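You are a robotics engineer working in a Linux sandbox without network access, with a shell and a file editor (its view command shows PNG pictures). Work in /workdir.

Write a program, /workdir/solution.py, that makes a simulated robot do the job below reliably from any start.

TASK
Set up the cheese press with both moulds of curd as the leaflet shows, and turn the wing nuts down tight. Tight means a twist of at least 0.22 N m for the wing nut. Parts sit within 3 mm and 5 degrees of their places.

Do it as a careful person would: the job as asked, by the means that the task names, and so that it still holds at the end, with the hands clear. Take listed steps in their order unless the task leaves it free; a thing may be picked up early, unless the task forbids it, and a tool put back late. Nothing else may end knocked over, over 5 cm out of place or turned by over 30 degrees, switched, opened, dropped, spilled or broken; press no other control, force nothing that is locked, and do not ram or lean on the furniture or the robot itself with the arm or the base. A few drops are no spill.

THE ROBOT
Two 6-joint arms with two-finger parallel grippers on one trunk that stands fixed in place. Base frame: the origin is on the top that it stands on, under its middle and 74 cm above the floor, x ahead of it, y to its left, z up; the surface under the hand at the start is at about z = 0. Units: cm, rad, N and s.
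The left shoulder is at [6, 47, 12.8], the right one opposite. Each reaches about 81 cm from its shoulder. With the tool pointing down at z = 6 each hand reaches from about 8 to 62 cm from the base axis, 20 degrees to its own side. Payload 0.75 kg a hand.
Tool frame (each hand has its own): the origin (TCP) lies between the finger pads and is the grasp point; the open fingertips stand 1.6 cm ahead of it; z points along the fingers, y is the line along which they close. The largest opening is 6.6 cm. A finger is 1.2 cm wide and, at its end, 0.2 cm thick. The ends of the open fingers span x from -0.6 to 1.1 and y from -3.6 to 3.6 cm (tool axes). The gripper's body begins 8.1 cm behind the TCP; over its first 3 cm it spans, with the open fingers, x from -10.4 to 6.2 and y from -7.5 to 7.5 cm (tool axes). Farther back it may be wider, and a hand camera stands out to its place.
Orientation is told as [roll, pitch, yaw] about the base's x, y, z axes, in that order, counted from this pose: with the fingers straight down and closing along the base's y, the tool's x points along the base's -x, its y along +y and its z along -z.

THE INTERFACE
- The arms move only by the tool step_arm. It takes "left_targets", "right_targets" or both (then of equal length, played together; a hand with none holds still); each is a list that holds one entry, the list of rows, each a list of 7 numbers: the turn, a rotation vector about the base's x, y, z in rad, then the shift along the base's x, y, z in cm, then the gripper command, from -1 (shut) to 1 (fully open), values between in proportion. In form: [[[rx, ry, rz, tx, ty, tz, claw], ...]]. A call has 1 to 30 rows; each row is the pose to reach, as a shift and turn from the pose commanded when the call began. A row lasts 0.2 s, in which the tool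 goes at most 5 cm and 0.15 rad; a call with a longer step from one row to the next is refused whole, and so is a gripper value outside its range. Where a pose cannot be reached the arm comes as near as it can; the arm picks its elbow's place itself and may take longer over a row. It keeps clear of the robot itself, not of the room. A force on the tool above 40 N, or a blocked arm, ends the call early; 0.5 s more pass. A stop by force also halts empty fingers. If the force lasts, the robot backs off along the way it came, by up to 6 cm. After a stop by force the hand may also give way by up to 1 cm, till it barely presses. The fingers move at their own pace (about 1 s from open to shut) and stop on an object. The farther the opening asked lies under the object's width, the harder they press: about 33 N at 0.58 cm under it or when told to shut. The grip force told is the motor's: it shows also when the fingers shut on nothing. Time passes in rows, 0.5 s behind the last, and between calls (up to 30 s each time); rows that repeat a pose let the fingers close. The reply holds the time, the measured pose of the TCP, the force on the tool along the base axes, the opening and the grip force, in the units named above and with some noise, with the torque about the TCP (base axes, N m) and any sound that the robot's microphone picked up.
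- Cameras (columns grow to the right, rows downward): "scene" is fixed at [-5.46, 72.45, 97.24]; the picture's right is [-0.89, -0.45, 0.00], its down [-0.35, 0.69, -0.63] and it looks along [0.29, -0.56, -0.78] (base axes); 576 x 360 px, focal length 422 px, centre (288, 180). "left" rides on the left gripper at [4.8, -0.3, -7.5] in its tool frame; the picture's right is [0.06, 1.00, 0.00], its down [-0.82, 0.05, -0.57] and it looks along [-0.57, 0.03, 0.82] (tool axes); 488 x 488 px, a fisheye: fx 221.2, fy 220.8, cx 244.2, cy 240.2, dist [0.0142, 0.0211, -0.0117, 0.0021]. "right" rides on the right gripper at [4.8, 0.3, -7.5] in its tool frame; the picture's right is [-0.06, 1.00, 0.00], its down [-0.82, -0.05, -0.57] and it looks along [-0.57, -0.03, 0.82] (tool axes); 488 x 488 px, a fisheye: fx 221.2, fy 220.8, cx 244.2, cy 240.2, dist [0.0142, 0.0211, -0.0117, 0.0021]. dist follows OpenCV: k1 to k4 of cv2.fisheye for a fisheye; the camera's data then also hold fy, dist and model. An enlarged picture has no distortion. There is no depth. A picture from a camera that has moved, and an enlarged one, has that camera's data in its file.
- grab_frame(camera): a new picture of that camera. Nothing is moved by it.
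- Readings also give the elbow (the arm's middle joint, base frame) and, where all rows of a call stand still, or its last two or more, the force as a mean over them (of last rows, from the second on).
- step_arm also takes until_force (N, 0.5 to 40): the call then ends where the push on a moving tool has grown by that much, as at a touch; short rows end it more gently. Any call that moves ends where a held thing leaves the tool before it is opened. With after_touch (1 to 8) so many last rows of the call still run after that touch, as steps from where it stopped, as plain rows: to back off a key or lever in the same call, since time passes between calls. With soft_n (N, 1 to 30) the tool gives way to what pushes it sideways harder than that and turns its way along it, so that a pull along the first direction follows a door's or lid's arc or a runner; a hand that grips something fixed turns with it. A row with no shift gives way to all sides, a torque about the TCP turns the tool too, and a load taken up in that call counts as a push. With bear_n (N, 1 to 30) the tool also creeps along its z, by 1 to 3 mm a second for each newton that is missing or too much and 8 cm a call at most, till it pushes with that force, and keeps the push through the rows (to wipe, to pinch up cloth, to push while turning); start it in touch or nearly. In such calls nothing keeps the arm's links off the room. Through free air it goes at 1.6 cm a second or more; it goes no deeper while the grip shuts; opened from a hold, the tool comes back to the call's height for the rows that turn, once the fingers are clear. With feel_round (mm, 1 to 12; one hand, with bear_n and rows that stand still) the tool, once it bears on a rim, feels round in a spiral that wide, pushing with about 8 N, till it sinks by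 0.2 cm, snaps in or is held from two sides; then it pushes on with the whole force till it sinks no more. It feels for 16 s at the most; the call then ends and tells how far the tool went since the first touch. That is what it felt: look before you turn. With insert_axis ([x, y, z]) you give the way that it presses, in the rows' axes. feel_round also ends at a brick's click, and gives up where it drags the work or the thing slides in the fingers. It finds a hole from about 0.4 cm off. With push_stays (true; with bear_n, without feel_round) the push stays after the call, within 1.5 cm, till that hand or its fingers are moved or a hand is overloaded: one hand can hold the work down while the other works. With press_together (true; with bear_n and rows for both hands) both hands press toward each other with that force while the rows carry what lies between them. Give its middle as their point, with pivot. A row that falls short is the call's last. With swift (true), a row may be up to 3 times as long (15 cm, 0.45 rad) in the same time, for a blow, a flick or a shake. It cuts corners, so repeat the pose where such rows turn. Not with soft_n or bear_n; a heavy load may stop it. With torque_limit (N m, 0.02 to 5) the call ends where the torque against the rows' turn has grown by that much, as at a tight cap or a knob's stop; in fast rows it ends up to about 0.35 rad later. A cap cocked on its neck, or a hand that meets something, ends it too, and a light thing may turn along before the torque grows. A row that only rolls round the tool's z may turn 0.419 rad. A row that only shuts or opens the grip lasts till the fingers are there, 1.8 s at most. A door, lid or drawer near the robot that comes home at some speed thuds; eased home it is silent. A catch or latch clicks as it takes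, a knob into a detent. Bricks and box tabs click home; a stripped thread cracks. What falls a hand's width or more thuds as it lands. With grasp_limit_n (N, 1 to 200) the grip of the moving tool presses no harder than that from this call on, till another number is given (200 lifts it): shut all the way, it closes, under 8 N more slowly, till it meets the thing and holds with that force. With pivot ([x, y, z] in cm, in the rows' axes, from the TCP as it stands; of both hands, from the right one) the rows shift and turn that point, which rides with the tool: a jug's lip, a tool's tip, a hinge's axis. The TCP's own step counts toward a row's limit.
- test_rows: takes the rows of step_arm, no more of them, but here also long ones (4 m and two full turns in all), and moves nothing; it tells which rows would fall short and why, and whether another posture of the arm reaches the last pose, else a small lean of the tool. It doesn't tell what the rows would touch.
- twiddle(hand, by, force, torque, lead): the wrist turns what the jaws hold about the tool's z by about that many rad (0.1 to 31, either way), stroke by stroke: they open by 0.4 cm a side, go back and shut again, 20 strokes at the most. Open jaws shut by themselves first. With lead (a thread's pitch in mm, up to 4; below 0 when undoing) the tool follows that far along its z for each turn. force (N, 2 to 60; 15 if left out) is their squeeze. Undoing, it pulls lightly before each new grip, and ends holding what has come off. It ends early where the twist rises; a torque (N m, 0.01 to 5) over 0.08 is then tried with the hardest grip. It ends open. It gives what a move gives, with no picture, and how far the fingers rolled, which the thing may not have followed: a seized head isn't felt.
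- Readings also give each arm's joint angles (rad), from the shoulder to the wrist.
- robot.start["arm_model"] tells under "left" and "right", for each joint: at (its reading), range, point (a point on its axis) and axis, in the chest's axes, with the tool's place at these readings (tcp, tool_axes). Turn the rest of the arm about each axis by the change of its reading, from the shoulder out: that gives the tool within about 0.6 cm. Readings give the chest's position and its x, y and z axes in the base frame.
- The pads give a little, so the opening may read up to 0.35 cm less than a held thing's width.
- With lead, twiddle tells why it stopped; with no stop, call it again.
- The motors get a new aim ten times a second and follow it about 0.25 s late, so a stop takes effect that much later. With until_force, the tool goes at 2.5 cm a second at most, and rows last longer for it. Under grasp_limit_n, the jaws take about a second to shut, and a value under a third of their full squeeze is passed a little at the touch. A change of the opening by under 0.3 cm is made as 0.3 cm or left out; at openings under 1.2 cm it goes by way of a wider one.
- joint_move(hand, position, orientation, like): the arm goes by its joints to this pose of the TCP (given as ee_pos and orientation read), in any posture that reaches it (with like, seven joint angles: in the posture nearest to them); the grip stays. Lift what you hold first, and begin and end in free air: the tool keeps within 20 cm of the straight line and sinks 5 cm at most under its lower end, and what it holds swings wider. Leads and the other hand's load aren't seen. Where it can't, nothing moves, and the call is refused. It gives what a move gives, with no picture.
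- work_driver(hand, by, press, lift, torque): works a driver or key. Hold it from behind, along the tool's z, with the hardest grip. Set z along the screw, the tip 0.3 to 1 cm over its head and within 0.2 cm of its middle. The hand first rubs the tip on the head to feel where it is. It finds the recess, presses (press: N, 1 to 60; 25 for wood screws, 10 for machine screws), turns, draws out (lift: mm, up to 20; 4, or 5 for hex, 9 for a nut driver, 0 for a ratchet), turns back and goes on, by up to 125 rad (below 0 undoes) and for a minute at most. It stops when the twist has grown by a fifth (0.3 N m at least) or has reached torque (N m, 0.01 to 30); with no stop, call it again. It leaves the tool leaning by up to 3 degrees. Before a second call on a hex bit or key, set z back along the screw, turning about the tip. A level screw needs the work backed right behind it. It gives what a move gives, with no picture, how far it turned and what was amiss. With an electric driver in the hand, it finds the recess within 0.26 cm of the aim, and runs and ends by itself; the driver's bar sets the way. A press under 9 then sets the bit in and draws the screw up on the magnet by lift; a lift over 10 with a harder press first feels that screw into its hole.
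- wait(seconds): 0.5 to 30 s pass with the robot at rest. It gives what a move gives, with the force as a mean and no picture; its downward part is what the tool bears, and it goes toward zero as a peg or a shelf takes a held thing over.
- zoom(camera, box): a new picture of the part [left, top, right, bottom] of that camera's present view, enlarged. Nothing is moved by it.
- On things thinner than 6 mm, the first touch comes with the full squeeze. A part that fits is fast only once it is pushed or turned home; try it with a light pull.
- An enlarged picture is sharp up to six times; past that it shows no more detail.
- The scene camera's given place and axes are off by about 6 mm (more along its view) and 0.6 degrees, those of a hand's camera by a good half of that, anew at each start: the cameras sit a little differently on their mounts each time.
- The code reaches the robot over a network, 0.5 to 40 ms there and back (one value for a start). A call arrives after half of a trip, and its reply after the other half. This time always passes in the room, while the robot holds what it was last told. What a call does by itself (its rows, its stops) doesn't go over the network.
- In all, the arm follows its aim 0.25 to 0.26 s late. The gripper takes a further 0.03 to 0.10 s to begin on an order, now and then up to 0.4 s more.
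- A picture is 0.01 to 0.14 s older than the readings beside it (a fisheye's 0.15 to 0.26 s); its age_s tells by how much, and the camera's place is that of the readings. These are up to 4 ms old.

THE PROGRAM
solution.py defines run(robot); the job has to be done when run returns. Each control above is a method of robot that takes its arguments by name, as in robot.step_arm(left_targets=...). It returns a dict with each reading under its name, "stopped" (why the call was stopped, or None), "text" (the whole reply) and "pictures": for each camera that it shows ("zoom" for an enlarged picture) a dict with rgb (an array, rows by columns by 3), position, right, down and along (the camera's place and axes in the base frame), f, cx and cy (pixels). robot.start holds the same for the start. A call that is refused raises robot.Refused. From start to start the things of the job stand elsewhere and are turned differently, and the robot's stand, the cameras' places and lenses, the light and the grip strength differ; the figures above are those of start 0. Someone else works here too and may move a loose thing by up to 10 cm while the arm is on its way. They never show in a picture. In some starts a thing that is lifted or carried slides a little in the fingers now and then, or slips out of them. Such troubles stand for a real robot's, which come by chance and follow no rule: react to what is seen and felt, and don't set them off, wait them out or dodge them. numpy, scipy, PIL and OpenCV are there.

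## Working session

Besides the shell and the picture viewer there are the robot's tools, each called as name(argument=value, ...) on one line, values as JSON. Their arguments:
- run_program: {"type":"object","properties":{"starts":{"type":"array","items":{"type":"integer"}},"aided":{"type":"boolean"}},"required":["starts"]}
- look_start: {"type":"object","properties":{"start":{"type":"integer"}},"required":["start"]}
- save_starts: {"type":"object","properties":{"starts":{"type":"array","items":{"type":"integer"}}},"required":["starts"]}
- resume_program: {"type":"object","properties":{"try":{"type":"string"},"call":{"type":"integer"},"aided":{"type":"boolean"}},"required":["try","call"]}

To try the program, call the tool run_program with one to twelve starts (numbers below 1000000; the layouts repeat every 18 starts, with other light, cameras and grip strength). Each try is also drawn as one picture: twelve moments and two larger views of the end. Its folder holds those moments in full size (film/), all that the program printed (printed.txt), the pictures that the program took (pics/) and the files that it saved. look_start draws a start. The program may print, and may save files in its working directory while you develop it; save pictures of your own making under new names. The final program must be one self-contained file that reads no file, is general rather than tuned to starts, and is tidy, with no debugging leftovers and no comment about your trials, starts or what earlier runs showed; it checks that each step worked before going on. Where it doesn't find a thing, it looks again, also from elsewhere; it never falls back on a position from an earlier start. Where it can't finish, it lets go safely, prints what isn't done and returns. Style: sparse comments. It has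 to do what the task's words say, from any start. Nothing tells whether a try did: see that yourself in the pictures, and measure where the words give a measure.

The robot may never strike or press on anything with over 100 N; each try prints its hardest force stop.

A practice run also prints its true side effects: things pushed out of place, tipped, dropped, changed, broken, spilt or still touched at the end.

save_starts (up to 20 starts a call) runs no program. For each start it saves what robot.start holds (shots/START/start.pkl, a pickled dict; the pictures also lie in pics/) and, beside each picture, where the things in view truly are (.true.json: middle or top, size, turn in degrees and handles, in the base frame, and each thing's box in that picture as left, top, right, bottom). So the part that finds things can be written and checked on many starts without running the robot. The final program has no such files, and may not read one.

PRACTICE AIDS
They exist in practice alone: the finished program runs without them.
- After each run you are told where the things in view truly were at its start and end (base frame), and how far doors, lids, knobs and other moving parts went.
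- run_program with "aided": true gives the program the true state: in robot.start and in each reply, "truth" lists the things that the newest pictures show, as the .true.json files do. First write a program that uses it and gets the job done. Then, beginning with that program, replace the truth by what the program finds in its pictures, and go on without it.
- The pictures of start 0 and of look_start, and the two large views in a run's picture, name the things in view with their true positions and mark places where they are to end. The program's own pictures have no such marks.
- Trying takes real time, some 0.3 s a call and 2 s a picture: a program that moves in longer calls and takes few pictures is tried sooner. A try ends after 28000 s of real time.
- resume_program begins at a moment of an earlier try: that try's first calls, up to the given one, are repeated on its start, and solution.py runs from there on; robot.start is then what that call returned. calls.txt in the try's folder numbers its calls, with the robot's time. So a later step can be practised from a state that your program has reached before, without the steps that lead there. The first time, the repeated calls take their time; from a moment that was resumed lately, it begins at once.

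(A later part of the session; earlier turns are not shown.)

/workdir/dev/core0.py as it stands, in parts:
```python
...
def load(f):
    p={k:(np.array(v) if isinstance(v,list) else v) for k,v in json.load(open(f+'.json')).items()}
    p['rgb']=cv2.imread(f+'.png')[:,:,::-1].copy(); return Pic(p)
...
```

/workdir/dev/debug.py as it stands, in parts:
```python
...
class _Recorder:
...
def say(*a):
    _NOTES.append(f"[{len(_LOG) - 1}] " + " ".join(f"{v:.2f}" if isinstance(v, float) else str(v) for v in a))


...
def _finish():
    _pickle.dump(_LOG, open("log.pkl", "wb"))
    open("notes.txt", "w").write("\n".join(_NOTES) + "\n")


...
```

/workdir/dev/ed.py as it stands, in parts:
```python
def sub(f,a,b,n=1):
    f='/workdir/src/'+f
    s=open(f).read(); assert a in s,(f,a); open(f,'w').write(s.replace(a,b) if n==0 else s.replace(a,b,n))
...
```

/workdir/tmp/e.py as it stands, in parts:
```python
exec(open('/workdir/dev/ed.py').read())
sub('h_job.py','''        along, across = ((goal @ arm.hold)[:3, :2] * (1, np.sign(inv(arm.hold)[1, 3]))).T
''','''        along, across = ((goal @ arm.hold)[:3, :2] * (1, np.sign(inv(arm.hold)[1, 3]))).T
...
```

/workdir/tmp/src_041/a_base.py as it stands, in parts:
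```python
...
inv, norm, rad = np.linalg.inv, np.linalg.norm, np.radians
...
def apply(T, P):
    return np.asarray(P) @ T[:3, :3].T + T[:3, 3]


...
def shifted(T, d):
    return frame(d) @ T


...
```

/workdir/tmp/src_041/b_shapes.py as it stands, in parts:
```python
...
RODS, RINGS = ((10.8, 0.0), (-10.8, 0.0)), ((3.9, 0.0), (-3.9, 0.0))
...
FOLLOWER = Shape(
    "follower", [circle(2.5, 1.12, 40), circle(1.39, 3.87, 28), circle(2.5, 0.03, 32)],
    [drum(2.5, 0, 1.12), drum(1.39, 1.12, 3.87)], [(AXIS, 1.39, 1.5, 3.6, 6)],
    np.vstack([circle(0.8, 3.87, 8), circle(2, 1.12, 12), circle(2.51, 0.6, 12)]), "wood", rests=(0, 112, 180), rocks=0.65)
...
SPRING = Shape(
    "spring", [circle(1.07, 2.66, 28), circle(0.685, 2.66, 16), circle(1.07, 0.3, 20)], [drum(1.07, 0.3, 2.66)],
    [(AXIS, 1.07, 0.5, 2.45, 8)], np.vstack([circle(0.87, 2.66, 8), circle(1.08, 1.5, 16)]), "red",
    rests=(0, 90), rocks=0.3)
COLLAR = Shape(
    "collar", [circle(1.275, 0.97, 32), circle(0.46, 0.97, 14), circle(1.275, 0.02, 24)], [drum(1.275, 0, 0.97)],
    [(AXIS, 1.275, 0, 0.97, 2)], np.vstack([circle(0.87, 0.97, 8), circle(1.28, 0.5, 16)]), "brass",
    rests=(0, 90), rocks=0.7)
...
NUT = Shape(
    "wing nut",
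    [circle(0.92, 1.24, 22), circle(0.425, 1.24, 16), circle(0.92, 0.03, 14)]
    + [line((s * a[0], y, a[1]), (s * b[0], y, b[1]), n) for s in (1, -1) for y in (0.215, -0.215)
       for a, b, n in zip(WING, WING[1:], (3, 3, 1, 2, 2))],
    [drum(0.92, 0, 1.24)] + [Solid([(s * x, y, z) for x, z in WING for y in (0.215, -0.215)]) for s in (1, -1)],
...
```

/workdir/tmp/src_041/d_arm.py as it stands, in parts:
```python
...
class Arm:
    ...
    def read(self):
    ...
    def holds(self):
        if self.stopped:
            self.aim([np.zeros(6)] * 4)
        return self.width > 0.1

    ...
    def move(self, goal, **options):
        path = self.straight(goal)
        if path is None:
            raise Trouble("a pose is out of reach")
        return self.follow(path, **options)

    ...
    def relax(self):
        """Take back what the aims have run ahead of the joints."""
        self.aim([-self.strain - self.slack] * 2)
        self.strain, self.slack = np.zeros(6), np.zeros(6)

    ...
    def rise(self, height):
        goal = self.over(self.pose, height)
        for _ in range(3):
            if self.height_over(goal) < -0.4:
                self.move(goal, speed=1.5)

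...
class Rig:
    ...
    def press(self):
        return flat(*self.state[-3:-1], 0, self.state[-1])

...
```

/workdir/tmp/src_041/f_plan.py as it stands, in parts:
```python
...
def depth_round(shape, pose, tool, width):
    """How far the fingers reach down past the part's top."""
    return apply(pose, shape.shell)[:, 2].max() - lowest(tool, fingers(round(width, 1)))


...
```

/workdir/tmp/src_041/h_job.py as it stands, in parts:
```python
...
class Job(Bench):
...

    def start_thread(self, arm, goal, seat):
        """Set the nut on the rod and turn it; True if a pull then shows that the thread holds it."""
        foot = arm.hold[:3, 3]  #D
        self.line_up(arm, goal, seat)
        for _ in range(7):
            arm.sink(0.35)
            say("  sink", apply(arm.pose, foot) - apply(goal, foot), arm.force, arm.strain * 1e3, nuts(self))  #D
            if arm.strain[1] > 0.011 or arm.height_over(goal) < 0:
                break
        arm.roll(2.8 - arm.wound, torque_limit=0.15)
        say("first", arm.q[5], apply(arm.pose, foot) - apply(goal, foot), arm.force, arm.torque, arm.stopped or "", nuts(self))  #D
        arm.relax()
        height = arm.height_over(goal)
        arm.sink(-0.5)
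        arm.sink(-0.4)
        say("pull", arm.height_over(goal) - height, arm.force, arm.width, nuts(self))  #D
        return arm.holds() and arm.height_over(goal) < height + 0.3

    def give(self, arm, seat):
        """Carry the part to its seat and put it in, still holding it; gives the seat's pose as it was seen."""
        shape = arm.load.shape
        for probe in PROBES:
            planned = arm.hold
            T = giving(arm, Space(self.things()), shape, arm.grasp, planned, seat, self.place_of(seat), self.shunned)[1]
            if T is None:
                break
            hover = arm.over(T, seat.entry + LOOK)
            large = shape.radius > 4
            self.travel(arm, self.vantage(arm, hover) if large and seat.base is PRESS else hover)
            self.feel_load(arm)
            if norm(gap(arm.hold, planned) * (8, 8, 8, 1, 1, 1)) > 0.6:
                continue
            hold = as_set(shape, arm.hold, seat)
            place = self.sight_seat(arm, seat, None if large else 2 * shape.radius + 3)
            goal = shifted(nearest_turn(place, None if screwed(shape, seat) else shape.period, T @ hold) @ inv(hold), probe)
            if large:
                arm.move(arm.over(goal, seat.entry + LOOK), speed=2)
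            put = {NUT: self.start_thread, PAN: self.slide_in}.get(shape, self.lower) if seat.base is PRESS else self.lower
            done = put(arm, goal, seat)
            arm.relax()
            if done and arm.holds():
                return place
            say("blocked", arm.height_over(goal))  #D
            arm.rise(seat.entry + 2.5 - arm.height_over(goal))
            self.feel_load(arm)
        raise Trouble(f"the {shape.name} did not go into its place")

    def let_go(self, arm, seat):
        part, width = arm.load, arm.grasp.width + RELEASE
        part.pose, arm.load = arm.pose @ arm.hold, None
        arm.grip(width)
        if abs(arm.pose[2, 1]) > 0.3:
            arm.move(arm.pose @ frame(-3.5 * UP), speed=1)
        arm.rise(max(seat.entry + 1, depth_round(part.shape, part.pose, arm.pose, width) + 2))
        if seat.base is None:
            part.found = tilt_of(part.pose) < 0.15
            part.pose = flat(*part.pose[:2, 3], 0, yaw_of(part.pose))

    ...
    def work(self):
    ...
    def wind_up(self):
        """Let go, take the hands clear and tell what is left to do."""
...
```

```bash
cd /workdir; cat src/f_plan.py
```

```text
# ---------------------------------------------------------------- planning

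# Height of the fingertips on the part, its width there, the spare opening, the squeeze, and where and how it is taken.
Grip = collections.namedtuple("Grip", "tip width spare force y yaw", defaults=(0, 0))
BY_WINGS, EDGEWISE = Grip(0.8, 4.32, 1.4, 30, 0, np.pi / 2), Grip(-0.6, 2.0, 2.0, 40)
GRIPS = {PAN: [Grip(1.0, 0.28, 1.8, 30, 4.84, yaw) for yaw in (0, np.pi)], MOULD: [Grip(3.1, 5.8, 0.8, 20)],
         FOLLOWER: [Grip(2.5, 2.8, 1.8, 30)], BAR: [Grip(0.45, 3.6, 2.0, 40)], SPRING: [Grip(1.2, 2.15, 1.8, 20)],
         COLLAR: [Grip(0.2, 2.55, 1.8, 30)],
         NUT: [BY_WINGS] + [Grip(0.25, 1.84, 1.6, 30, 0, yaw) for yaw in (0, 0.5, -0.5)]}
RELEASE, LOOK = 0.9, 3.5
# A part's place: on what (None for the table), where on that, and how high above it the part begins to engage
# and to be guided.
Seat = collections.namedtuple("Seat", "base place entry neck", defaults=(0, 0))
Plan = collections.namedtuple("Plan", "cost arm grip hold take", defaults=[None] * 4)


def hold_of(shape, grip, lean):
    """The part's pose in the tool's frame."""
    pad = frame((0 if grip is BY_WINGS else 0.25, 0, FINGERTIP - 0.5))
    height = grip.tip + 0.5 * (abs(np.cos(lean)) + abs(np.sin(lean)))
    side = frame(shape.middle, (np.pi / 2, 0, 0)) if grip is EDGEWISE else np.eye(4)
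    return pad @ inv(side @ hand_pose((0, grip.y, height), grip.yaw, lean))


def depth_round(shape, pose, tool, width):
    """How far the fingers reach down past the part's top."""
    return apply(pose, shape.shell)[:, 2].max() - lowest(tool, fingers(round(width, 1)))


def off_table(tool, width, skim=False):
    """The tool's pose with the fingertips just clear of the table if they would touch it, or if they are to skim it."""
    clear = lowest(tool, fingers(round(width, 1))) - 0.12
    return shifted(tool, -UP * clear) if skim or clear < 0 else tool


def skimmed(shape, pose):
    return shape is NUT and tilt_of(pose) > 1 and pose[2, 3] < 2


def readings(shape, pose):
    """The poses to plan a grasp by: either end of a fallen part may do as its top, and a fallen nut is taken level."""
    if tilt_of(pose) > 0.5 and shape in (SPRING, COLLAR, BAR):
        return [pose, upended(shape, pose)]
    return [pose @ flat(0, 0, 0, -np.arctan(pose[2, 0] / pose[2, 1])) if skimmed(shape, pose) else pose]


def screwed(shape, seat):
    return shape is NUT and seat.base is PRESS


def as_set(shape, hold, seat):
    """The hold to aim by. A nut is set on with the hand upright; on the table a part may rock the last bit by itself."""
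    lean = np.pi - tilt_of(hold)
    spare = lean if screwed(shape, seat) else min(shape.rocks, lean - rad(30)) if standing(seat.place) else 0
    if spare <= 1e-3:
        return hold
    axis = np.cross(hold[:3, 2], -UP)
    level = nudged(hold, np.r_[spare * axis / norm(axis), 0, 0, 0])
    return level if screwed(shape, seat) else level @ frame(UP * lowest(inv(level) @ hold, shape.solids))


class Space:
    """The things that a hand has to keep clear of."""

    def __init__(self, things):
        clouds = [apply(pose, shape.shell) for pose, shape in things]
        self.points, self.count = np.vstack(clouds), len(things)
        self.owner, self.squares = np.repeat(np.arange(self.count), [len(c) for c in clouds]), norm(self.points, axis=1) ** 2

    def room(self, tool, width, load=None):
        """The distance of each thing, and of the table, from the hand and what it holds."""
        room = np.r_[np.full(self.count, 9.0), lowest(tool, HAND) - 0.7]
        bodies = [(tool, solid, 0.5) for solid in HAND] + [(tool, solid, 0) for solid in fingers(round(min(width, 6.6), 1))]
        if load is not None:
            bodies += [(tool @ load[1], solid, 0) for solid in load[0].solids]
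            room[-1] = min(room[-1], lowest(tool @ load[1], load[0].solids))
        for pose, solid, spare in bodies:
            middle = apply(pose, solid.middle)
            near = np.flatnonzero(self.squares - self.points @ (2 * middle) < (solid.radius + 3.5) ** 2 - middle @ middle)
            if len(near):
                np.minimum.at(room, self.owner[near], solid.outside((self.points[near] - pose[:3, 3]) @ pose[:3, :3]) - spare)
        return room

    def free_places(self, shape):
        """Poses at which the part could stand on the table, each with the free margin round it."""
        P = np.unique(self.points[self.points[:, 2] < 12, :2].round(), axis=0)
        half = np.abs(shape.shell[:, :2]).max(0) if shape.radius > 4 else np.zeros(2)
        yaws = np.arange(0, 3.1, np.pi / (8 if half.any() else 2)) if shape.period else [0]
        for x, y, yaw in grid(range(9, 47, 3), range(-33, 34, 3), yaws):
            local = (P - (x, y)) @ turn(UP * yaw)[:2, :2]
            margin = norm((np.abs(local) - half).clip(0), axis=1).min() - shape.radius * (shape.radius < 4)
            if margin > 1.5 and x - abs(turn(UP * yaw)[0, :2]) @ half > 3:
                yield flat(x, y, 0, yaw), margin


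def ways(arm, goal):
    """Ways to the goal that rise to some level and swing over, directly or by a detour; each is a list of legs."""
    def beside(q, angle, aside=0.0, drop=0.0):
        return arm.solve(shifted(arm.tool(q), turn(UP * angle) @ (10, aside, -drop)), q)

    angles, floor = np.arange(8) * np.pi / 4, min(arm.pose[2, 3], arm.tool(goal)[2, 3])
    for level in np.arange(floor, max(floor, 33) + 1, 3):
        up, down = arm.raised(arm.q, level), arm.raised(goal, level)
        if up is None or down is None:
            continue
        start, end, climb = up[-1], down[-1], arm.tool(goal)[2, 3] - level
        home = arm.solve(hand_pose((24, arm.sign * 28, level), 0))
        detours = [[]] + [[beside(q, angle)] for q in (start, end) for angle in angles]
        if arm.load:
            detours += [[beside(end, angle, aside, max(0, climb)), beside(end, angle)] for angle in angles
                        for aside in ((0,) if climb > 4 else (15, -15))]
        detours += [] if home is None else [[home], [np.r_[home[:5], start[5]], np.r_[home[:5], end[5]]]]
        for stops in ([start, *vias, end] for vias in detours if all(q is not None for q in vias)):
            legs = [np.linspace(a, b, int(np.abs(b - a) @ (30, 30, 20, 12, 12, 7)) + 2)[1:] for a, b in zip(stops, stops[1:])]
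            yield [leg for leg in (up[1:], *legs, down[-2::-1]) if len(leg)]


def route(arm, goal, space):
    """The shortest free way to the goal. A load is kept low, and off the press, where it can be."""
    load, ends = arm.load and (arm.load.shape, arm.hold), [arm.pose, arm.tool(goal)]
    allowed = [np.minimum(room, 0.7 * room) - 0.1 for room in (space.room(T, arm.width, load) for T in ends)]
    floor, to_press = min(9, *(T[2, 3] for T in ends)) - 0.5, inv(arm.rig.press)

    @functools.cache
    def safe(q, margin):
        T = arm.tool(np.array(q))
        away = [norm(T[:2, 3] - E[:2, 3]) for E in ends]
        needed = np.minimum(margin, np.min([a + 0.4 * d for a, d in zip(allowed, away)], 0))
        return (T[2, 3] > floor and (arm.off_base(T) > 0 or min(away) < 1)
                and np.all(space.room(T, arm.width, load) > needed))

    def cost(legs):
        knots = np.vstack([arm.q, *legs])
        knots = knots[np.linspace(0, len(knots) - 1, 12).astype(int)]
        lengths = np.abs(np.diff(knots, axis=0)) @ (40, 40, 20, 5, 5, 3)
        if load:
            P = apply(to_press, [apply(arm.tool(q), arm.hold[:3, 3]) for q in (knots[1:] + knots[:-1]) / 2])
            lengths *= (0.4 + P[:, 2] / 6) * (1 + 2 * np.all(np.abs(P[:, :2]) < (15, 9), 1))
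        return lengths.sum() + 4 * len(legs)

    options = sorted(ways(arm, goal), key=cost)
    for margin, legs in itertools.product((1.35 if load and load[0] is PAN else 2.2, 1.0), options):
        if all(safe(tuple(q), margin) for first in (2, 0, 1, 3) for leg in legs for q in leg[first::4]):
            return legs
    raise Trouble("there is no free way for the hand")


def within_reach(arm, pose):
    return norm(pose[:3, 3] - arm.chain.shoulder) < 72


def stance(arm, space, pose, period, hold, width, rise, shunned, roll=0.0, needed=None):
    """The cost and tool pose of the best way to stand at a part's pose, with room to rise from there.

    At a pinch it will do that the arm can rise straight by what is needed, and has to draw in above that.
    """
    options, demands = [], [(0, rise, 0.09, 0.5)] + [(6, needed, 0.03, 0.3)] * bool(needed)
    for yaw in np.arange(0, 6.2, period or np.pi / 12):
        T = pose @ flat(0, 0, 0, yaw) @ inv(hold)
        if T[2, 2] > -0.5 or abs(T[2, 1]) > 0.72 or arm.off_base(T) < 0.25:
            continue
        for cost, height, margin, bend in demands:
            top = arm.solve(shifted(T, UP * height), margin=margin)
            q = None if top is None else arm.solve(T, top, margin)
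            if q is not None and min(q[2], top[2]) > bend:
                cost += ((np.pi - tilt_of(T)) / 0.35) ** 2 + (T[2, 1] / 0.15) ** 2 + q[3] ** 2 + 0.5 / arm.off_base(T) ** 2
                cost += 0.05 * (arm.chain.signs[5] * q[5] - roll) ** 2 + 0.15 / (min(q[2], top[2]) - 0.2) ** 2
                cost += sum(4 for other, S in shunned if other is arm and norm(gap(T, S) * (4, 4, 4, 1, 1, 1)) < 2.5)
                options.append((cost, T))
                break
    best, least = (np.inf, None), -0.3 if arm.load else 0.15
    for cost, T in sorted(options, key=lambda option: option[0]):
        if cost < best[0]:
            room = np.min([space.room(shifted(T, UP * z), width) for z in np.linspace(0, rise, 4)], 0)
            cost += np.sum((0.8 / (room.clip(0.05) + 0.1)) ** 2) if room.min() > least else np.inf
            best = min(best, (cost, T), key=lambda option: option[0])
    return best


def takings(arms, space, shape, pose, shunned, leans=(0, 10, -10, 20, -20, 30, -30, 40)):
    """The ways to take a part, the best first. One that lies on its side is taken with the hand leaning to its top."""
    plans, arms = [], [arm for arm in arms if within_reach(arm, pose)]
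    grips = [EDGEWISE] if shape is BAR and abs(pose[2, 1]) > 0.7 else GRIPS[shape]
    for pose, arm, grip in itertools.product(readings(shape, pose), arms, grips):
        slants = [side * (tilt_of(pose) - rad(lean)) for side in (1, -1) for lean in (-30, -15, 0, 15, 25, 35, 42, 48, 54)]
        for lean in slants if tilt_of(pose) > 0.5 and grip is not EDGEWISE else rad(leans):
            hold, width = hold_of(shape, grip, lean), grip.width + grip.spare
            cost, T = stance(arm, space, pose, shape.period, hold, width, shape.height - grip.tip + LOOK - 1, shunned)
            if T is not None:
                take = off_table(T, width, skimmed(shape, pose))
                plans.append(Plan(cost + (shape is NUT and grip is not BY_WINGS), arm, grip, inv(take) @ T @ hold, take))
    return sorted(plans, key=lambda p: p.cost)


def giving(arm, space, shape, grip, hold, seat, place, shunned):
    """The cost and tool pose of the best way to put a held part in a seat."""
    if screwed(shape, seat) and (grip is not BY_WINGS or tilt_of(hold) < rad(173) or norm(hold[:2, 3]) > 0.3):
        return np.inf, None
    rise, needed = (ROD_TIP - 1, None) if shape is PAN and seat.base is PRESS else (seat.entry + LOOK, seat.entry + 1)
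    cost, T = stance(arm, space, place, None if screwed(shape, seat) else shape.period, as_set(shape, hold, seat),
                     grip.width + RELEASE, rise, shunned, -2.4 * screwed(shape, seat), needed)
    stretch = norm(place[:2, 3] - arm.chain.shoulder[:2]) - 52 if shape is COLLAR and seat.base else 0
    return cost + (max(0, stretch) / 3) ** 2, T


def cheapest(plans, space, shape, seat, place, shunned, limit=np.inf):
    """The best of these ways to take a part, counting what it costs to put it in the seat."""
    best = Plan(limit)
    for p in plans:
        if p.cost < best.cost:
            cost = p.cost + giving(p.arm, space, shape, p.grip, p.hold, seat, place, shunned)[0]
            best = min(best, p._replace(cost=cost), key=lambda option: option.cost)
    return best


def handy(places, arms, *points):
    """The free places, ordered by how well they suit these arms and lie on the way between the points."""
    def cost(place):
        pose, margin = place
        reaches = [norm(pose[:2, 3] - arm.chain.shoulder[:2]) for arm in arms]
        return (sum(max(0, r - 44) ** 2 / 60 + max(0, 26 - r) ** 2 / 16 for r in reaches) + 8 / margin ** 2
                + 0.03 * sum(norm(pose[:2, 3] - point[:2]) for point in points))
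    return [pose for pose, _ in sorted(places, key=cost)]
```

```bash
cd /workdir; cat dev/main.py dev/main_pan.py build.sh final.sh resume.sh dev/ed.py dev/main_final.py; python - <<'E'
import pickle,glob,numpy as np
np.set_printoptions(precision=2,suppress=True,linewidth=200)
for d in sorted(glob.glob('runs/038_start*'))[:12]:
    L=pickle.load(open(d+'/log.pkl','rb'))
    last={}
    print(d)
    out=[]
    for e in L:
        for t in e[3].get('truth',[]) or []:
            c=np.array(t['centre']); n=t['name']
            z={'whey pan':3.0,'cheese mould':4.8,'follower':7.2}.get(n)
            if z and abs(c[2]-z)<0.06 and t['tilt']<2:
                P=np.round(c[:2]/5)*5 if n=='whey pan' else last.get('P')
                if P is None: continue
                if n=='whey pan': last['P']=P
                o=c[:2]-P; s=0 if n=='whey pan' else np.sign(o[1]); o=o-(0,3.9*s)
                if np.linalg.norm(o)>0.8: continue
                k=n[0]+'%+d'%s; v=tuple(np.round(o*10).astype(int).tolist())
                if last.get(k)!=v: out.append(f'{e[0]}:{k}{v}'); last[k]=v
    print('  ',' '.join(out))
E
```

```text
def run(robot):
    job = Job(_Recorder(robot))
    try:
        job.work()
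    except (Trouble, Halt) as t:
        print("TROUBLE", t)
        say("TROUBLE", t)
    finally:
        try:
            job.wind_up()
        finally:
            _finish()


def run(robot):
    job = restore(robot, _BLOB)
    AIDED[0] = True
    try:
        pan, = [p for p in job.parts if p.shape is PAN]
        seat = Seat(PRESS, flat(0, 0, 1.8), BASE_TOP - 1.8)
        slide = job.slide_in
        for off in ((0, 0), (0.2, 0), (-0.2, 0), (0, 0.2), (0, -0.2), (0.2, 0.2), (-0.2, -0.2), (0.2, -0.2), (-0.2, 0.2)):
            say("OFFSET", off)
            PROBES[:] = [job.rig.press[:3, :2] @ off[:2]] * 3
            job.slide_in = (lambda *a: job.lower(*a) or True) if len(off) > 2 else slide
            for _ in range(3):
                try:
                    job.seek([pan])
                    job.bring(pan, seat)
                    say("RESULT ok", pan_truth(job.active[0]))
                    say("SITS", job.sits_right(pan, seat)); pan.pose = nudged(pan.pose, np.r_[0.02, 0, 0, 0, 0, 0])
                    break
                except Trouble as t:
                    say("RESULT", t)
                    job.recover()
    except Trouble as t:
        print("TROUBLE", t)
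        say("TROUBLE", t)
    finally:
        try:
            job.wind_up()
        finally:
            _finish()
#!/bin/bash
cd /workdir && cat src/*.py dev/debug.py ${1:-dev/main.py} > solution.py && python -c "exec(open('solution.py').read())" && wc -l solution.py
#!/bin/bash
cd /workdir && cat src/*.py dev/main_final.py | grep -v '#D$' > solution.py && python -c "exec(open('solution.py').read())" && wc -l solution.py && grep -n -E "\b(say|snap|keep|nuts|truly)\(" solution.py; python -m pyflakes solution.py 2>/dev/null; true
#!/bin/bash
cd /workdir && python dev/blob.py $1 $2 && cat dev/state.py ${3:-dev/main_resume.py} > tmp/m.py && ./build.sh tmp/m.py
def sub(f,a,b,n=1):
    f='/workdir/src/'+f
    s=open(f).read(); assert a in s,(f,a); open(f,'w').write(s.replace(a,b) if n==0 else s.replace(a,b,n))
def between(f,a,b,new):
    f='/workdir/src/'+f
    s=open(f).read(); i=s.index(a); j=s.index(b,i+1) if b else len(s); open(f,'w').write(s[:i]+new+s[j:])


def run(robot):
    job = Job(robot)
    try:
        job.work()
    except (Trouble, Halt) as trouble:
        print(f"Cannot go on: {trouble}.")
    finally:
        job.wind_up()
runs/038_start179
   96:w+0(-1, 1) 132:c-1(-1, 1) 135:c-1(-1, 2) 173:c+1(-1, 1) 175:c+1(-1, 0) 177:c+1(0, 0) 216:c-1(0, 1) 219:c-1(-1, 2) 221:f-1(0, 2) 253:c+1(-2, 2) 259:f+1(-2, 2) 405:f+1(-2, 1)
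runs/038_start180
   109:w+0(-1, 1) 147:c+1(-2, 1) 213:w+0(0, -1) 213:c+1(-1, -1) 214:c-1(0, -2) 255:c+1(-1, 0) 257:w+0(-1, 1) 257:c-1(-1, 1) 257:f+1(-2, 2) 257:c+1(-1, 2) 283:c-1(-1, 2) 286:f-1(-1, 3) 288:f-1(-1, 2)
runs/038_start181
   112:w+0(-1, 1) 148:c-1(-1, 2) 149:c-1(0, 1) 186:w+0(0, 1) 186:c+1(0, 1) 239:c-1(-1, 1) 239:f-1(-1, 1) 269:w+0(-1, 1) 269:c+1(-1, 2) 271:f+1(-1, 2)
runs/038_start182
   98:w+0(-1, 1) 130:c+1(-1, 1) 133:c+1(-1, 2) 173:c-1(-1, 2) 174:c-1(-1, 1) 174:c+1(-1, 1) 175:c-1(-1, 2) 175:c+1(-1, 2) 217:c+1(-1, 1) 218:c+1(0, 1) 221:f+1(0, 1) 222:c-1(-1, 1) 254:c-1(-1, 2) 255:c-1(-2, 2) 256:f-1(-2, 2) 257:c-1(-1, 2)
runs/038_start183
   98:w+0(-1, 1) 155:c-1(-1, 2) 202:c+1(-1, 2) 255:f+1(-2, 3) 284:c-1(-2, 2) 286:c-1(-1, 2) 287:c-1(-2, 2) 288:f-1(-2, 2) 288:c-1(-1, 2) 334:f+1(-2, 2) 372:f+1(-2, 3) 437:f+1(-2, 2)
runs/038_start184
   105:w+0(-1, 1) 143:c+1(-1, 1) 144:c+1(-1, 0) 189:c-1(-1, 1) 231:f+1(-2, 2) 231:c+1(-1, 2) 233:f+1(-2, 1) 233:c+1(-2, 2) 261:c-1(-1, 0) 265:c-1(-1, -1) 265:c+1(-1, 1) 265:f-1(-1, -1) 266:w+0(-1, 0) 267:f-1(0, 0) 387:f+1(-2, 0) 388:f+1(-2, 1) 389:f+1(-2, 0) 389:c+1(-2, 1)
runs/038_start185
   103:w+0(-1, 1) 141:c+1(-1, 2) 193:c-1(-2, 1) 194:c-1(-1, 2) 195:c-1(-2, 2) 239:c+1(-1, 0) 239:f+1(0, 0) 269:c-1(-1, 2) 273:c-1(-2, 2) 273:f-1(-2, 1) 275:c-1(-2, 1) 318:c-1(-1, 2) 318:f-1(-2, 2)
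runs/038_start186
   109:w+0(-1, 1) 148:c+1(-2, 1) 189:c-1(-2, 1) 230:c+1(-2, 2) 235:c+1(-2, 1) 235:f+1(-3, 2) 269:c-1(-2, 2) 271:c-1(-1, 2) 271:f-1(-2, 1) 342:f-1(-2, 2)
runs/038_start187
   97:w+0(-1, 1) 144:c+1(-2, 2) 194:c-1(-2, 0) 196:c-1(-2, 1) 243:f+1(-2, 2) 280:c-1(-1, 1) 284:f-1(-1, 1) 286:f-1(-1, 2)
runs/038_start188
   
runs/038_start189
   103:w+0(-1, 1) 145:c+1(-2, 2) 146:c+1(-1, 2) 148:c+1(-1, 1) 186:c-1(-1, 2) 226:c+1(-2, 1) 229:f+1(-3, 1) 259:c-1(-2, 2) 263:f-1(-2, 3) 264:f-1(-2, 2) 306:c-1(-1, 2) 347:c-1(-2, 2) 347:f-1(-2, 3) 348:c-1(-1, 2) 419:f-1(-2, 2)
runs/038_start190
   152:w+0(-1, 1) 189:c+1(-1, 1) 233:c-1(-1, 0) 235:c-1(-1, 1) 266:c-1(-1, 0) 268:c-1(-1, 1) 269:f-1(-2, 1) 343:c+1(-1, 0) 345:c+1(-1, 1) 345:f+1(-1, 1) 347:f+1(-2, 1) 384:f+1(-2, 2)
```

```bash
cd /workdir; python - <<'E'
exec(open('/workdir/dev/ed.py').read())
sub('h_job.py','''    def start_thread(self, arm, goal, seat):''','''    def centre_stack(self, arm):
        """The play of pan, mould and follower adds up, so draw a follower that is in to its line in the press."""
        for _ in range(2):
            misses = [(apply(self.rig.press, (*at, 0)) - apply(arm.pose, arm.hold[:3, 3])) * (1, 1, 0) for at in RINGS]
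            miss = min(misses, key=norm)
            say("centre", miss, arm.force, stack_truth(arm))  #D
            if 0.08 < norm(miss) < 0.6:
                arm.move(shifted(arm.pose, miss), speed=0.2)
                arm.relax()
        say("centred", arm.force, stack_truth(arm))  #D

    def start_thread(self, arm, goal, seat):''')
sub('h_job.py','''            if done and arm.holds():
                return place
''','''            if done and arm.holds():
                if shape is FOLLOWER and seat.base is not None:
                    self.centre_stack(arm)
                return place
''')
sub('h_job.py','''        arm.rise(max(seat.entry + 1, depth_round(part.shape, part.pose, arm.pose, width) + 2))
''','''        arm.rise(max(seat.entry + 1, depth_round(part.shape, part.pose, arm.pose, width) + 2))
        say("left", stack_truth(arm))  #D
''')
open('dev/debug.py','a').write('''

def stack_truth(arm):
    T = [t for t in arm.rig.reply.get("truth", []) if t["name"] in ("whey pan", "cheese mould", "follower") and t["centre"][2] > 2.8]
    P = np.round(arm.rig.press[:2, 3] / 5) * 5
    out = []
    for t in T:
        o = np.array(t["centre"][:2]) - P
        s = 0 if t["name"] == "whey pan" else np.sign(o[1])
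        out.append("%s%+d(%d,%d)t%.0f" % (t["name"][0], s, *np.round((o - (0, 3.9 * s)) * 10), t["tilt"]))
    return " ".join(out)
''')
open('dev/main_bar.py','w').write('''

def run(robot):
    job = Job(_Recorder(robot))
    install_all = job.install_all
    job.install_all = lambda shape, seats: None if shape in (SPRING, COLLAR, NUT) else install_all(shape, seats)
    try:
        job.work()
    except (Trouble, Halt) as t:
        print("TROUBLE", t)
        say("TROUBLE", t)
    finally:
        try:
            job.wind_up()
        finally:
            _finish()
''')
E
./build.sh dev/main_bar.py
```

```text
2145 solution.py
```

run_program(starts=[186,189,183,173,193,197], aided=true)

```text
start 186: the program ran to its end; ended at 441 s after 352 calls; force stops 0; side effects: none; picture: runs/042_start186/film.png
truly, at the start (base frame, cm): whey pan middle [16.2, 25.2, 1.2], turned -111.0 degrees; press bar middle [46.3, -26.9, 1.0], turned -111.0 degrees; cheese mould middle [42.9, 15.9, 2.6], turned -99.0 degrees; follower middle [34.7, 38.6, 2.0], turned -80.0 degrees; press spring middle [11.6, -13.0, 1.5], turned -94.0 degrees; spring collar middle [10.7, -23.9, 0.5], turned -77.0 degrees; cheese mould middle [33.9, 24.5, 2.6], turned -84.0 degrees; follower middle [28.6, 47.0, 2.0], turned -114.0 degrees; press spring middle [17.6, -15.0, 1.5], turned -56.0 degrees; spring collar middle [17.7, -29.8, 0.5], turned -116.0 degrees; wing nut middle [18.9, -36.8, 1.3], turned -109.0 degrees; wing nut middle [26.1, -41.5, 1.3], turned -87.0 degrees; leaflet middle [63.4, 26.5, 13.3], turned -90.0 degrees; water jug middle [68.0, -50.0, 10.5], turned -75.0 degrees
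truly, at the end (base frame, cm): whey pan middle [29.9, 0.1, 3.0], turned -90.0 degrees; press bar middle [29.9, 0.0, 10.2], turned -90.0 degrees; cheese mould middle [29.8, -3.8, 4.8], turned -126.0 degrees; follower middle [29.8, -3.9, 7.2], turned -170.0 degrees; press spring middle [11.6, -13.0, 1.5], turned -94.0 degrees; spring collar middle [10.7, -23.9, 0.5], turned -77.0 degrees; cheese mould middle [30.0, 3.9, 4.8], turned 6.0 degrees; follower middle [30.0, 3.8, 7.2], turned -143.0 degrees; press spring middle [17.6, -15.0, 1.5], turned -56.0 degrees; spring collar middle [17.7, -29.8, 0.5], turned -116.0 degrees; wing nut middle [18.9, -36.8, 1.3], turned -109.0 degrees; wing nut middle [26.1, -41.5, 1.3], turned -87.0 degrees
Not in place: 2 x spring, 2 x collar, 2 x wing nut

start 189: the program ran to its end; ended at 423 s after 342 calls; force stops 0; side effects: none; picture: runs/042_start189/film.png
truly, at the start (base frame, cm): whey pan middle [7.5, 19.4, 1.2], turned -87.0 degrees; press bar middle [35.5, -25.9, 1.0], turned -95.0 degrees; cheese mould middle [28.7, 21.1, 2.6], turned -118.0 degrees; follower middle [31.9, 36.3, 2.0], turned -67.0 degrees; press spring middle [19.2, -20.6, 1.5], turned -84.0 degrees; spring collar middle [17.0, -29.7, 0.5], turned -88.0 degrees; cheese mould middle [22.0, 32.2, 2.6], turned -61.0 degrees; follower middle [29.9, 45.5, 2.0], turned -102.0 degrees; press spring middle [23.0, -25.3, 1.5], turned -95.0 degrees; spring collar middle [12.0, -24.6, 0.5], turned -59.0 degrees; wing nut middle [12.5, -31.7, 1.3], turned -101.0 degrees; wing nut middle [23.1, -36.7, 1.3], turned -45.0 degrees; water jug middle [63.0, -50.0, 10.5], turned -75.0 degrees; leaflet middle [52.0, 23.9, 13.3], turned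 -82.0 degrees
truly, at the end (base frame, cm): whey pan middle [24.9, 0.1, 3.0], turned -90.0 degrees; press bar middle [25.0, 0.1, 10.2], turned -90.0 degrees; cheese mould middle [24.8, 4.1, 4.8], turned -10.0 degrees; follower middle [24.8, 4.1, 7.2], turned 25.0 degrees; press spring middle [19.2, -20.6, 1.5], turned -84.0 degrees; spring collar middle [17.0, -29.7, 0.5], turned -88.0 degrees; cheese mould middle [24.9, -3.9, 4.8], turned -56.0 degrees; follower middle [24.9, -3.9, 7.2], turned -161.0 degrees; press spring middle [23.0, -25.3, 1.5], turned -95.0 degrees; spring collar middle [12.0, -24.6, 0.5], turned -59.0 degrees; wing nut middle [12.5, -31.7, 1.3], turned -101.0 degrees; wing nut middle [23.1, -36.7, 1.3], turned -45.0 degrees; leaflet middle [52.0, 23.9, 13.3], turned -82.0 degrees
Not in place: 2 x spring, 2 x collar, 2 x wing nut

start 183: the program ran to its end; ended at 447 s after 343 calls; force stops 0; side effects: none; picture: runs/042_start183/film.png
truly, at the start (base frame, cm): whey pan middle [12.7, 18.2, 1.2], turned -124.0 degrees; press bar middle [36.9, -30.2, 1.0], turned -118.0 degrees; cheese mould middle [34.8, 18.0, 2.6], turned -89.0 degrees; follower middle [26.0, 32.6, 2.0], turned -93.0 degrees; press spring middle [18.6, -24.4, 1.5], turned -95.0 degrees; spring collar middle [19.1, -28.9, 0.5], turned -81.0 degrees; cheese mould middle [26.7, 22.1, 2.6], turned -107.0 degrees; follower middle [34.7, 31.5, 2.0], turned -54.0 degrees; press spring middle [23.5, -22.1, 1.5], turned -70.0 degrees; spring collar middle [23.7, -29.6, 0.5], turned -83.0 degrees; wing nut middle [4.9, -32.8, 1.3], turned -60.0 degrees; wing nut middle [20.6, -41.7, 1.3], turned -66.0 degrees; leaflet middle [54.8, 31.1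, 13.3], turned -94.0 degrees; water jug middle [63.0, -50.0, 10.5], turned -75.0 degrees
truly, at the end (base frame, cm): whey pan middle [24.9, 0.1, 3.0], turned -90.0 degrees; press bar middle [25.0, 0.0, 10.2], turned -90.0 degrees; cheese mould middle [24.9, -3.9, 4.8], turned -45.0 degrees; follower middle [24.9, -3.9, 7.2], turned -104.0 degrees; press spring middle [18.6, -24.4, 1.5], turned -95.0 degrees; spring collar middle [19.1, -28.9, 0.5], turned -81.0 degrees; cheese mould middle [24.9, 3.9, 4.8], turned -18.0 degrees; follower middle [24.9, 4.0, 7.2], turned 47.0 degrees; press spring middle [23.5, -22.1, 1.5], turned -70.0 degrees; spring collar middle [23.7, -29.6, 0.5], turned -83.0 degrees; wing nut middle [4.9, -32.8, 1.3], turned -60.0 degrees; wing nut middle [20.6, -41.7, 1.3], turned -66.0 degrees; leaflet middle [54.8, 31.1, 13.3], turned -94.0 degrees; water jug middle [63.0, -50.0, 10.5], turned -75.0 degrees
Not in place: 2 x spring, 2 x collar, 2 x wing nut

start 173: the program ran to its end; ended at 471 s after 368 calls; force stops 0; side effects: none; picture: runs/042_start173/film.png
truly, at the start (base frame, cm): whey pan middle [15.2, 26.2, 1.2], turned -123.0 degrees; press bar middle [47.0, -21.6, 1.0], turned -118.0 degrees; cheese mould middle [37.3, 31.7, 2.6], turned -96.0 degrees; follower middle [37.5, 52.4, 2.0], turned -99.0 degrees; press spring middle [34.1, -15.9, 1.5], turned -103.0 degrees; spring collar middle [12.4, -7.9, 0.5], turned -118.0 degrees; cheese mould middle [36.2, 41.5, 2.6], turned -99.0 degrees; follower middle [26.6, 50.0, 2.0], turned -99.0 degrees; press spring middle [23.5, -8.1, 1.5], turned -58.0 degrees; spring collar middle [28.4, -18.5, 0.5], turned -81.0 degrees; wing nut middle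 [22.9, -25.0, 1.3], turned -60.0 degrees; wing nut middle [18.6, -16.2, 1.3], turned -68.0 degrees; leaflet middle [54.7, 50.9, 13.3], turned -95.0 degrees
truly, at the end (base frame, cm): whey pan middle [29.9, 10.1, 3.0], turned -90.0 degrees; press bar middle [29.9, 10.0, 10.2], turned -90.0 degrees; cheese mould middle [29.9, 6.2, 4.8], turned -68.0 degrees; follower middle [29.9, 6.2, 7.2], turned -159.0 degrees; press spring middle [34.1, -15.9, 1.5], turned -103.0 degrees; spring collar middle [12.4, -7.9, 0.5], turned -118.0 degrees; cheese mould middle [30.0, 13.9, 4.8], turned -39.0 degrees; follower middle [30.0, 13.9, 7.2], turned 56.0 degrees; press spring middle [23.5, -8.1, 1.5], turned -58.0 degrees; spring collar middle [28.4, -18.5, 0.5], turned -81.0 degrees; wing nut middle [22.9, -25.0, 1.3], turned -60.0 degrees; wing nut middle [18.6, -16.2, 1.3], turned -68.0 degrees; leaflet middle [54.7, 50.9, 13.3], turned -95.0 degrees
Not in place: 2 x spring, 2 x collar, 2 x wing nut

start 193: the program ran to its end; ended at 415 s after 321 calls; force stops 0; side effects: none; picture: runs/042_start193/film.png
truly, at the start (base frame, cm): whey pan middle [7.4, 17.6, 1.2], turned -77.0 degrees; press bar middle [36.7, -33.1, 1.0], turned -93.0 degrees; cheese mould middle [27.9, 14.5, 2.6], turned -103.0 degrees; follower middle [26.9, 36.1, 2.0], turned -111.0 degrees; press spring middle [8.4, -21.2, 1.5], turned -62.0 degrees; spring collar middle [16.4, -31.1, 0.5], turned -91.0 degrees; cheese mould middle [30.6, 23.2, 2.6], turned -99.0 degrees; follower middle [13.1, 32.1, 2.0], turned -68.0 degrees; press spring middle [25.4, -25.4, 1.5], turned -116.0 degrees; spring collar middle [26.7, -31.5, 0.5], turned -110.0 degrees;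 wing nut middle [2.2, -34.6, 1.3], turned -47.0 degrees; wing nut middle [30.7, -42.2, 1.3], turned -82.0 degrees; leaflet middle [47.3, 22.6, 13.3], turned -90.0 degrees; water jug middle [58.0, -55.0, 10.5], turned -75.0 degrees
truly, at the end (base frame, cm): whey pan middle [19.9, -4.9, 3.0], turned 90.0 degrees; press bar middle [20.0, -5.1, 10.2], turned -90.0 degrees; cheese mould middle [20.0, -8.9, 4.8], turned -133.0 degrees; follower middle [20.0, -8.9, 7.2], turned 154.0 degrees; press spring middle [8.4, -21.2, 1.5], turned -62.0 degrees; spring collar middle [16.4, -31.1, 0.5], turned -91.0 degrees; cheese mould middle [20.0, -1.1, 4.8], turned 35.0 degrees; follower middle [20.0, -1.1, 7.2], turned -54.0 degrees; press spring middle [25.4, -25.4, 1.5], turned -116.0 degrees; spring collar middle [26.7, -31.5, 0.5], turned -110.0 degrees; wing nut middle [2.2, -34.6, 1.3], turned -47.0 degrees; wing nut middle [30.7, -42.2, 1.3], turned -82.0 degrees; water jug middle [58.0, -55.0, 10.5], turned -75.0 degrees; leaflet middle [47.3, 22.6, 13.3], turned -90.0 degrees
Not in place: 2 x spring, 2 x collar, 2 x wing nut

start 197: the program ran to its end; ended at 410 s after 324 calls; force stops 0; side effects: none; picture: runs/042_start197/film.png
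truly, at the start (base frame, cm): whey pan middle [8.4, 22.5, 1.2], turned -89.0 degrees; press bar middle [33.1, -25.0, 1.0], turned -77.0 degrees; cheese mould middle [27.3, 26.1, 2.6], turned -82.0 degrees; follower middle [32.3, 47.3, 2.0], turned -109.0 degrees; press spring middle [21.2, -14.6, 1.5], turned -80.0 degrees; spring collar middle [7.5, -13.0, 0.5], turned -108.0 degrees; cheese mould middle [29.5, 34.0, 2.6], turned -88.0 degrees; follower middle [21.5, 46.8, 2.0], turned -77.0 degrees; press spring middle [35.8, -7.9, 1.5], turned -53.0 degrees; spring collar middle [23.6, -21.5, 0.5], turned -53.0 degrees; wing nut middle [6.5, -26.7, 1.3], turned -55.0 degrees; wing nut middle [17.3, -32.3, 1.3], turned -102.0 degrees; leaflet middle [52.0, 41.6, 13.3], turned -102.0 degrees; water jug middle [63.0, -45.0, 10.5], turned -75.0 degrees
truly, at the end (base frame, cm): whey pan middle [24.9, 5.1, 3.0], turned -90.0 degrees; press bar middle [25.0, 4.9, 10.2], turned -90.0 degrees; cheese mould middle [24.9, 9.1, 4.8], turned 23.0 degrees; follower middle [25.0, 1.1, 7.2], turned 177.0 degrees; press spring middle [21.2, -14.6, 1.5], turned -80.0 degrees; spring collar middle [7.5, -13.0, 0.5], turned -108.0 degrees; cheese mould middle [25.0, 1.2, 4.8], turned -150.0 degrees; follower middle [24.9, 9.0, 7.2], turned -18.0 degrees; press spring middle [35.8, -7.9, 1.5], turned -53.0 degrees; spring collar middle [23.6, -21.5, 0.5], turned -53.0 degrees; wing nut middle [6.5, -26.7, 1.3], turned -55.0 degrees; wing nut middle [17.3, -32.3, 1.3], turned -102.0 degrees; leaflet middle [52.0, 41.6, 13.3], turned -102.0 degrees
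Not in place: 2 x spring, 2 x collar, 2 x wing nut
```

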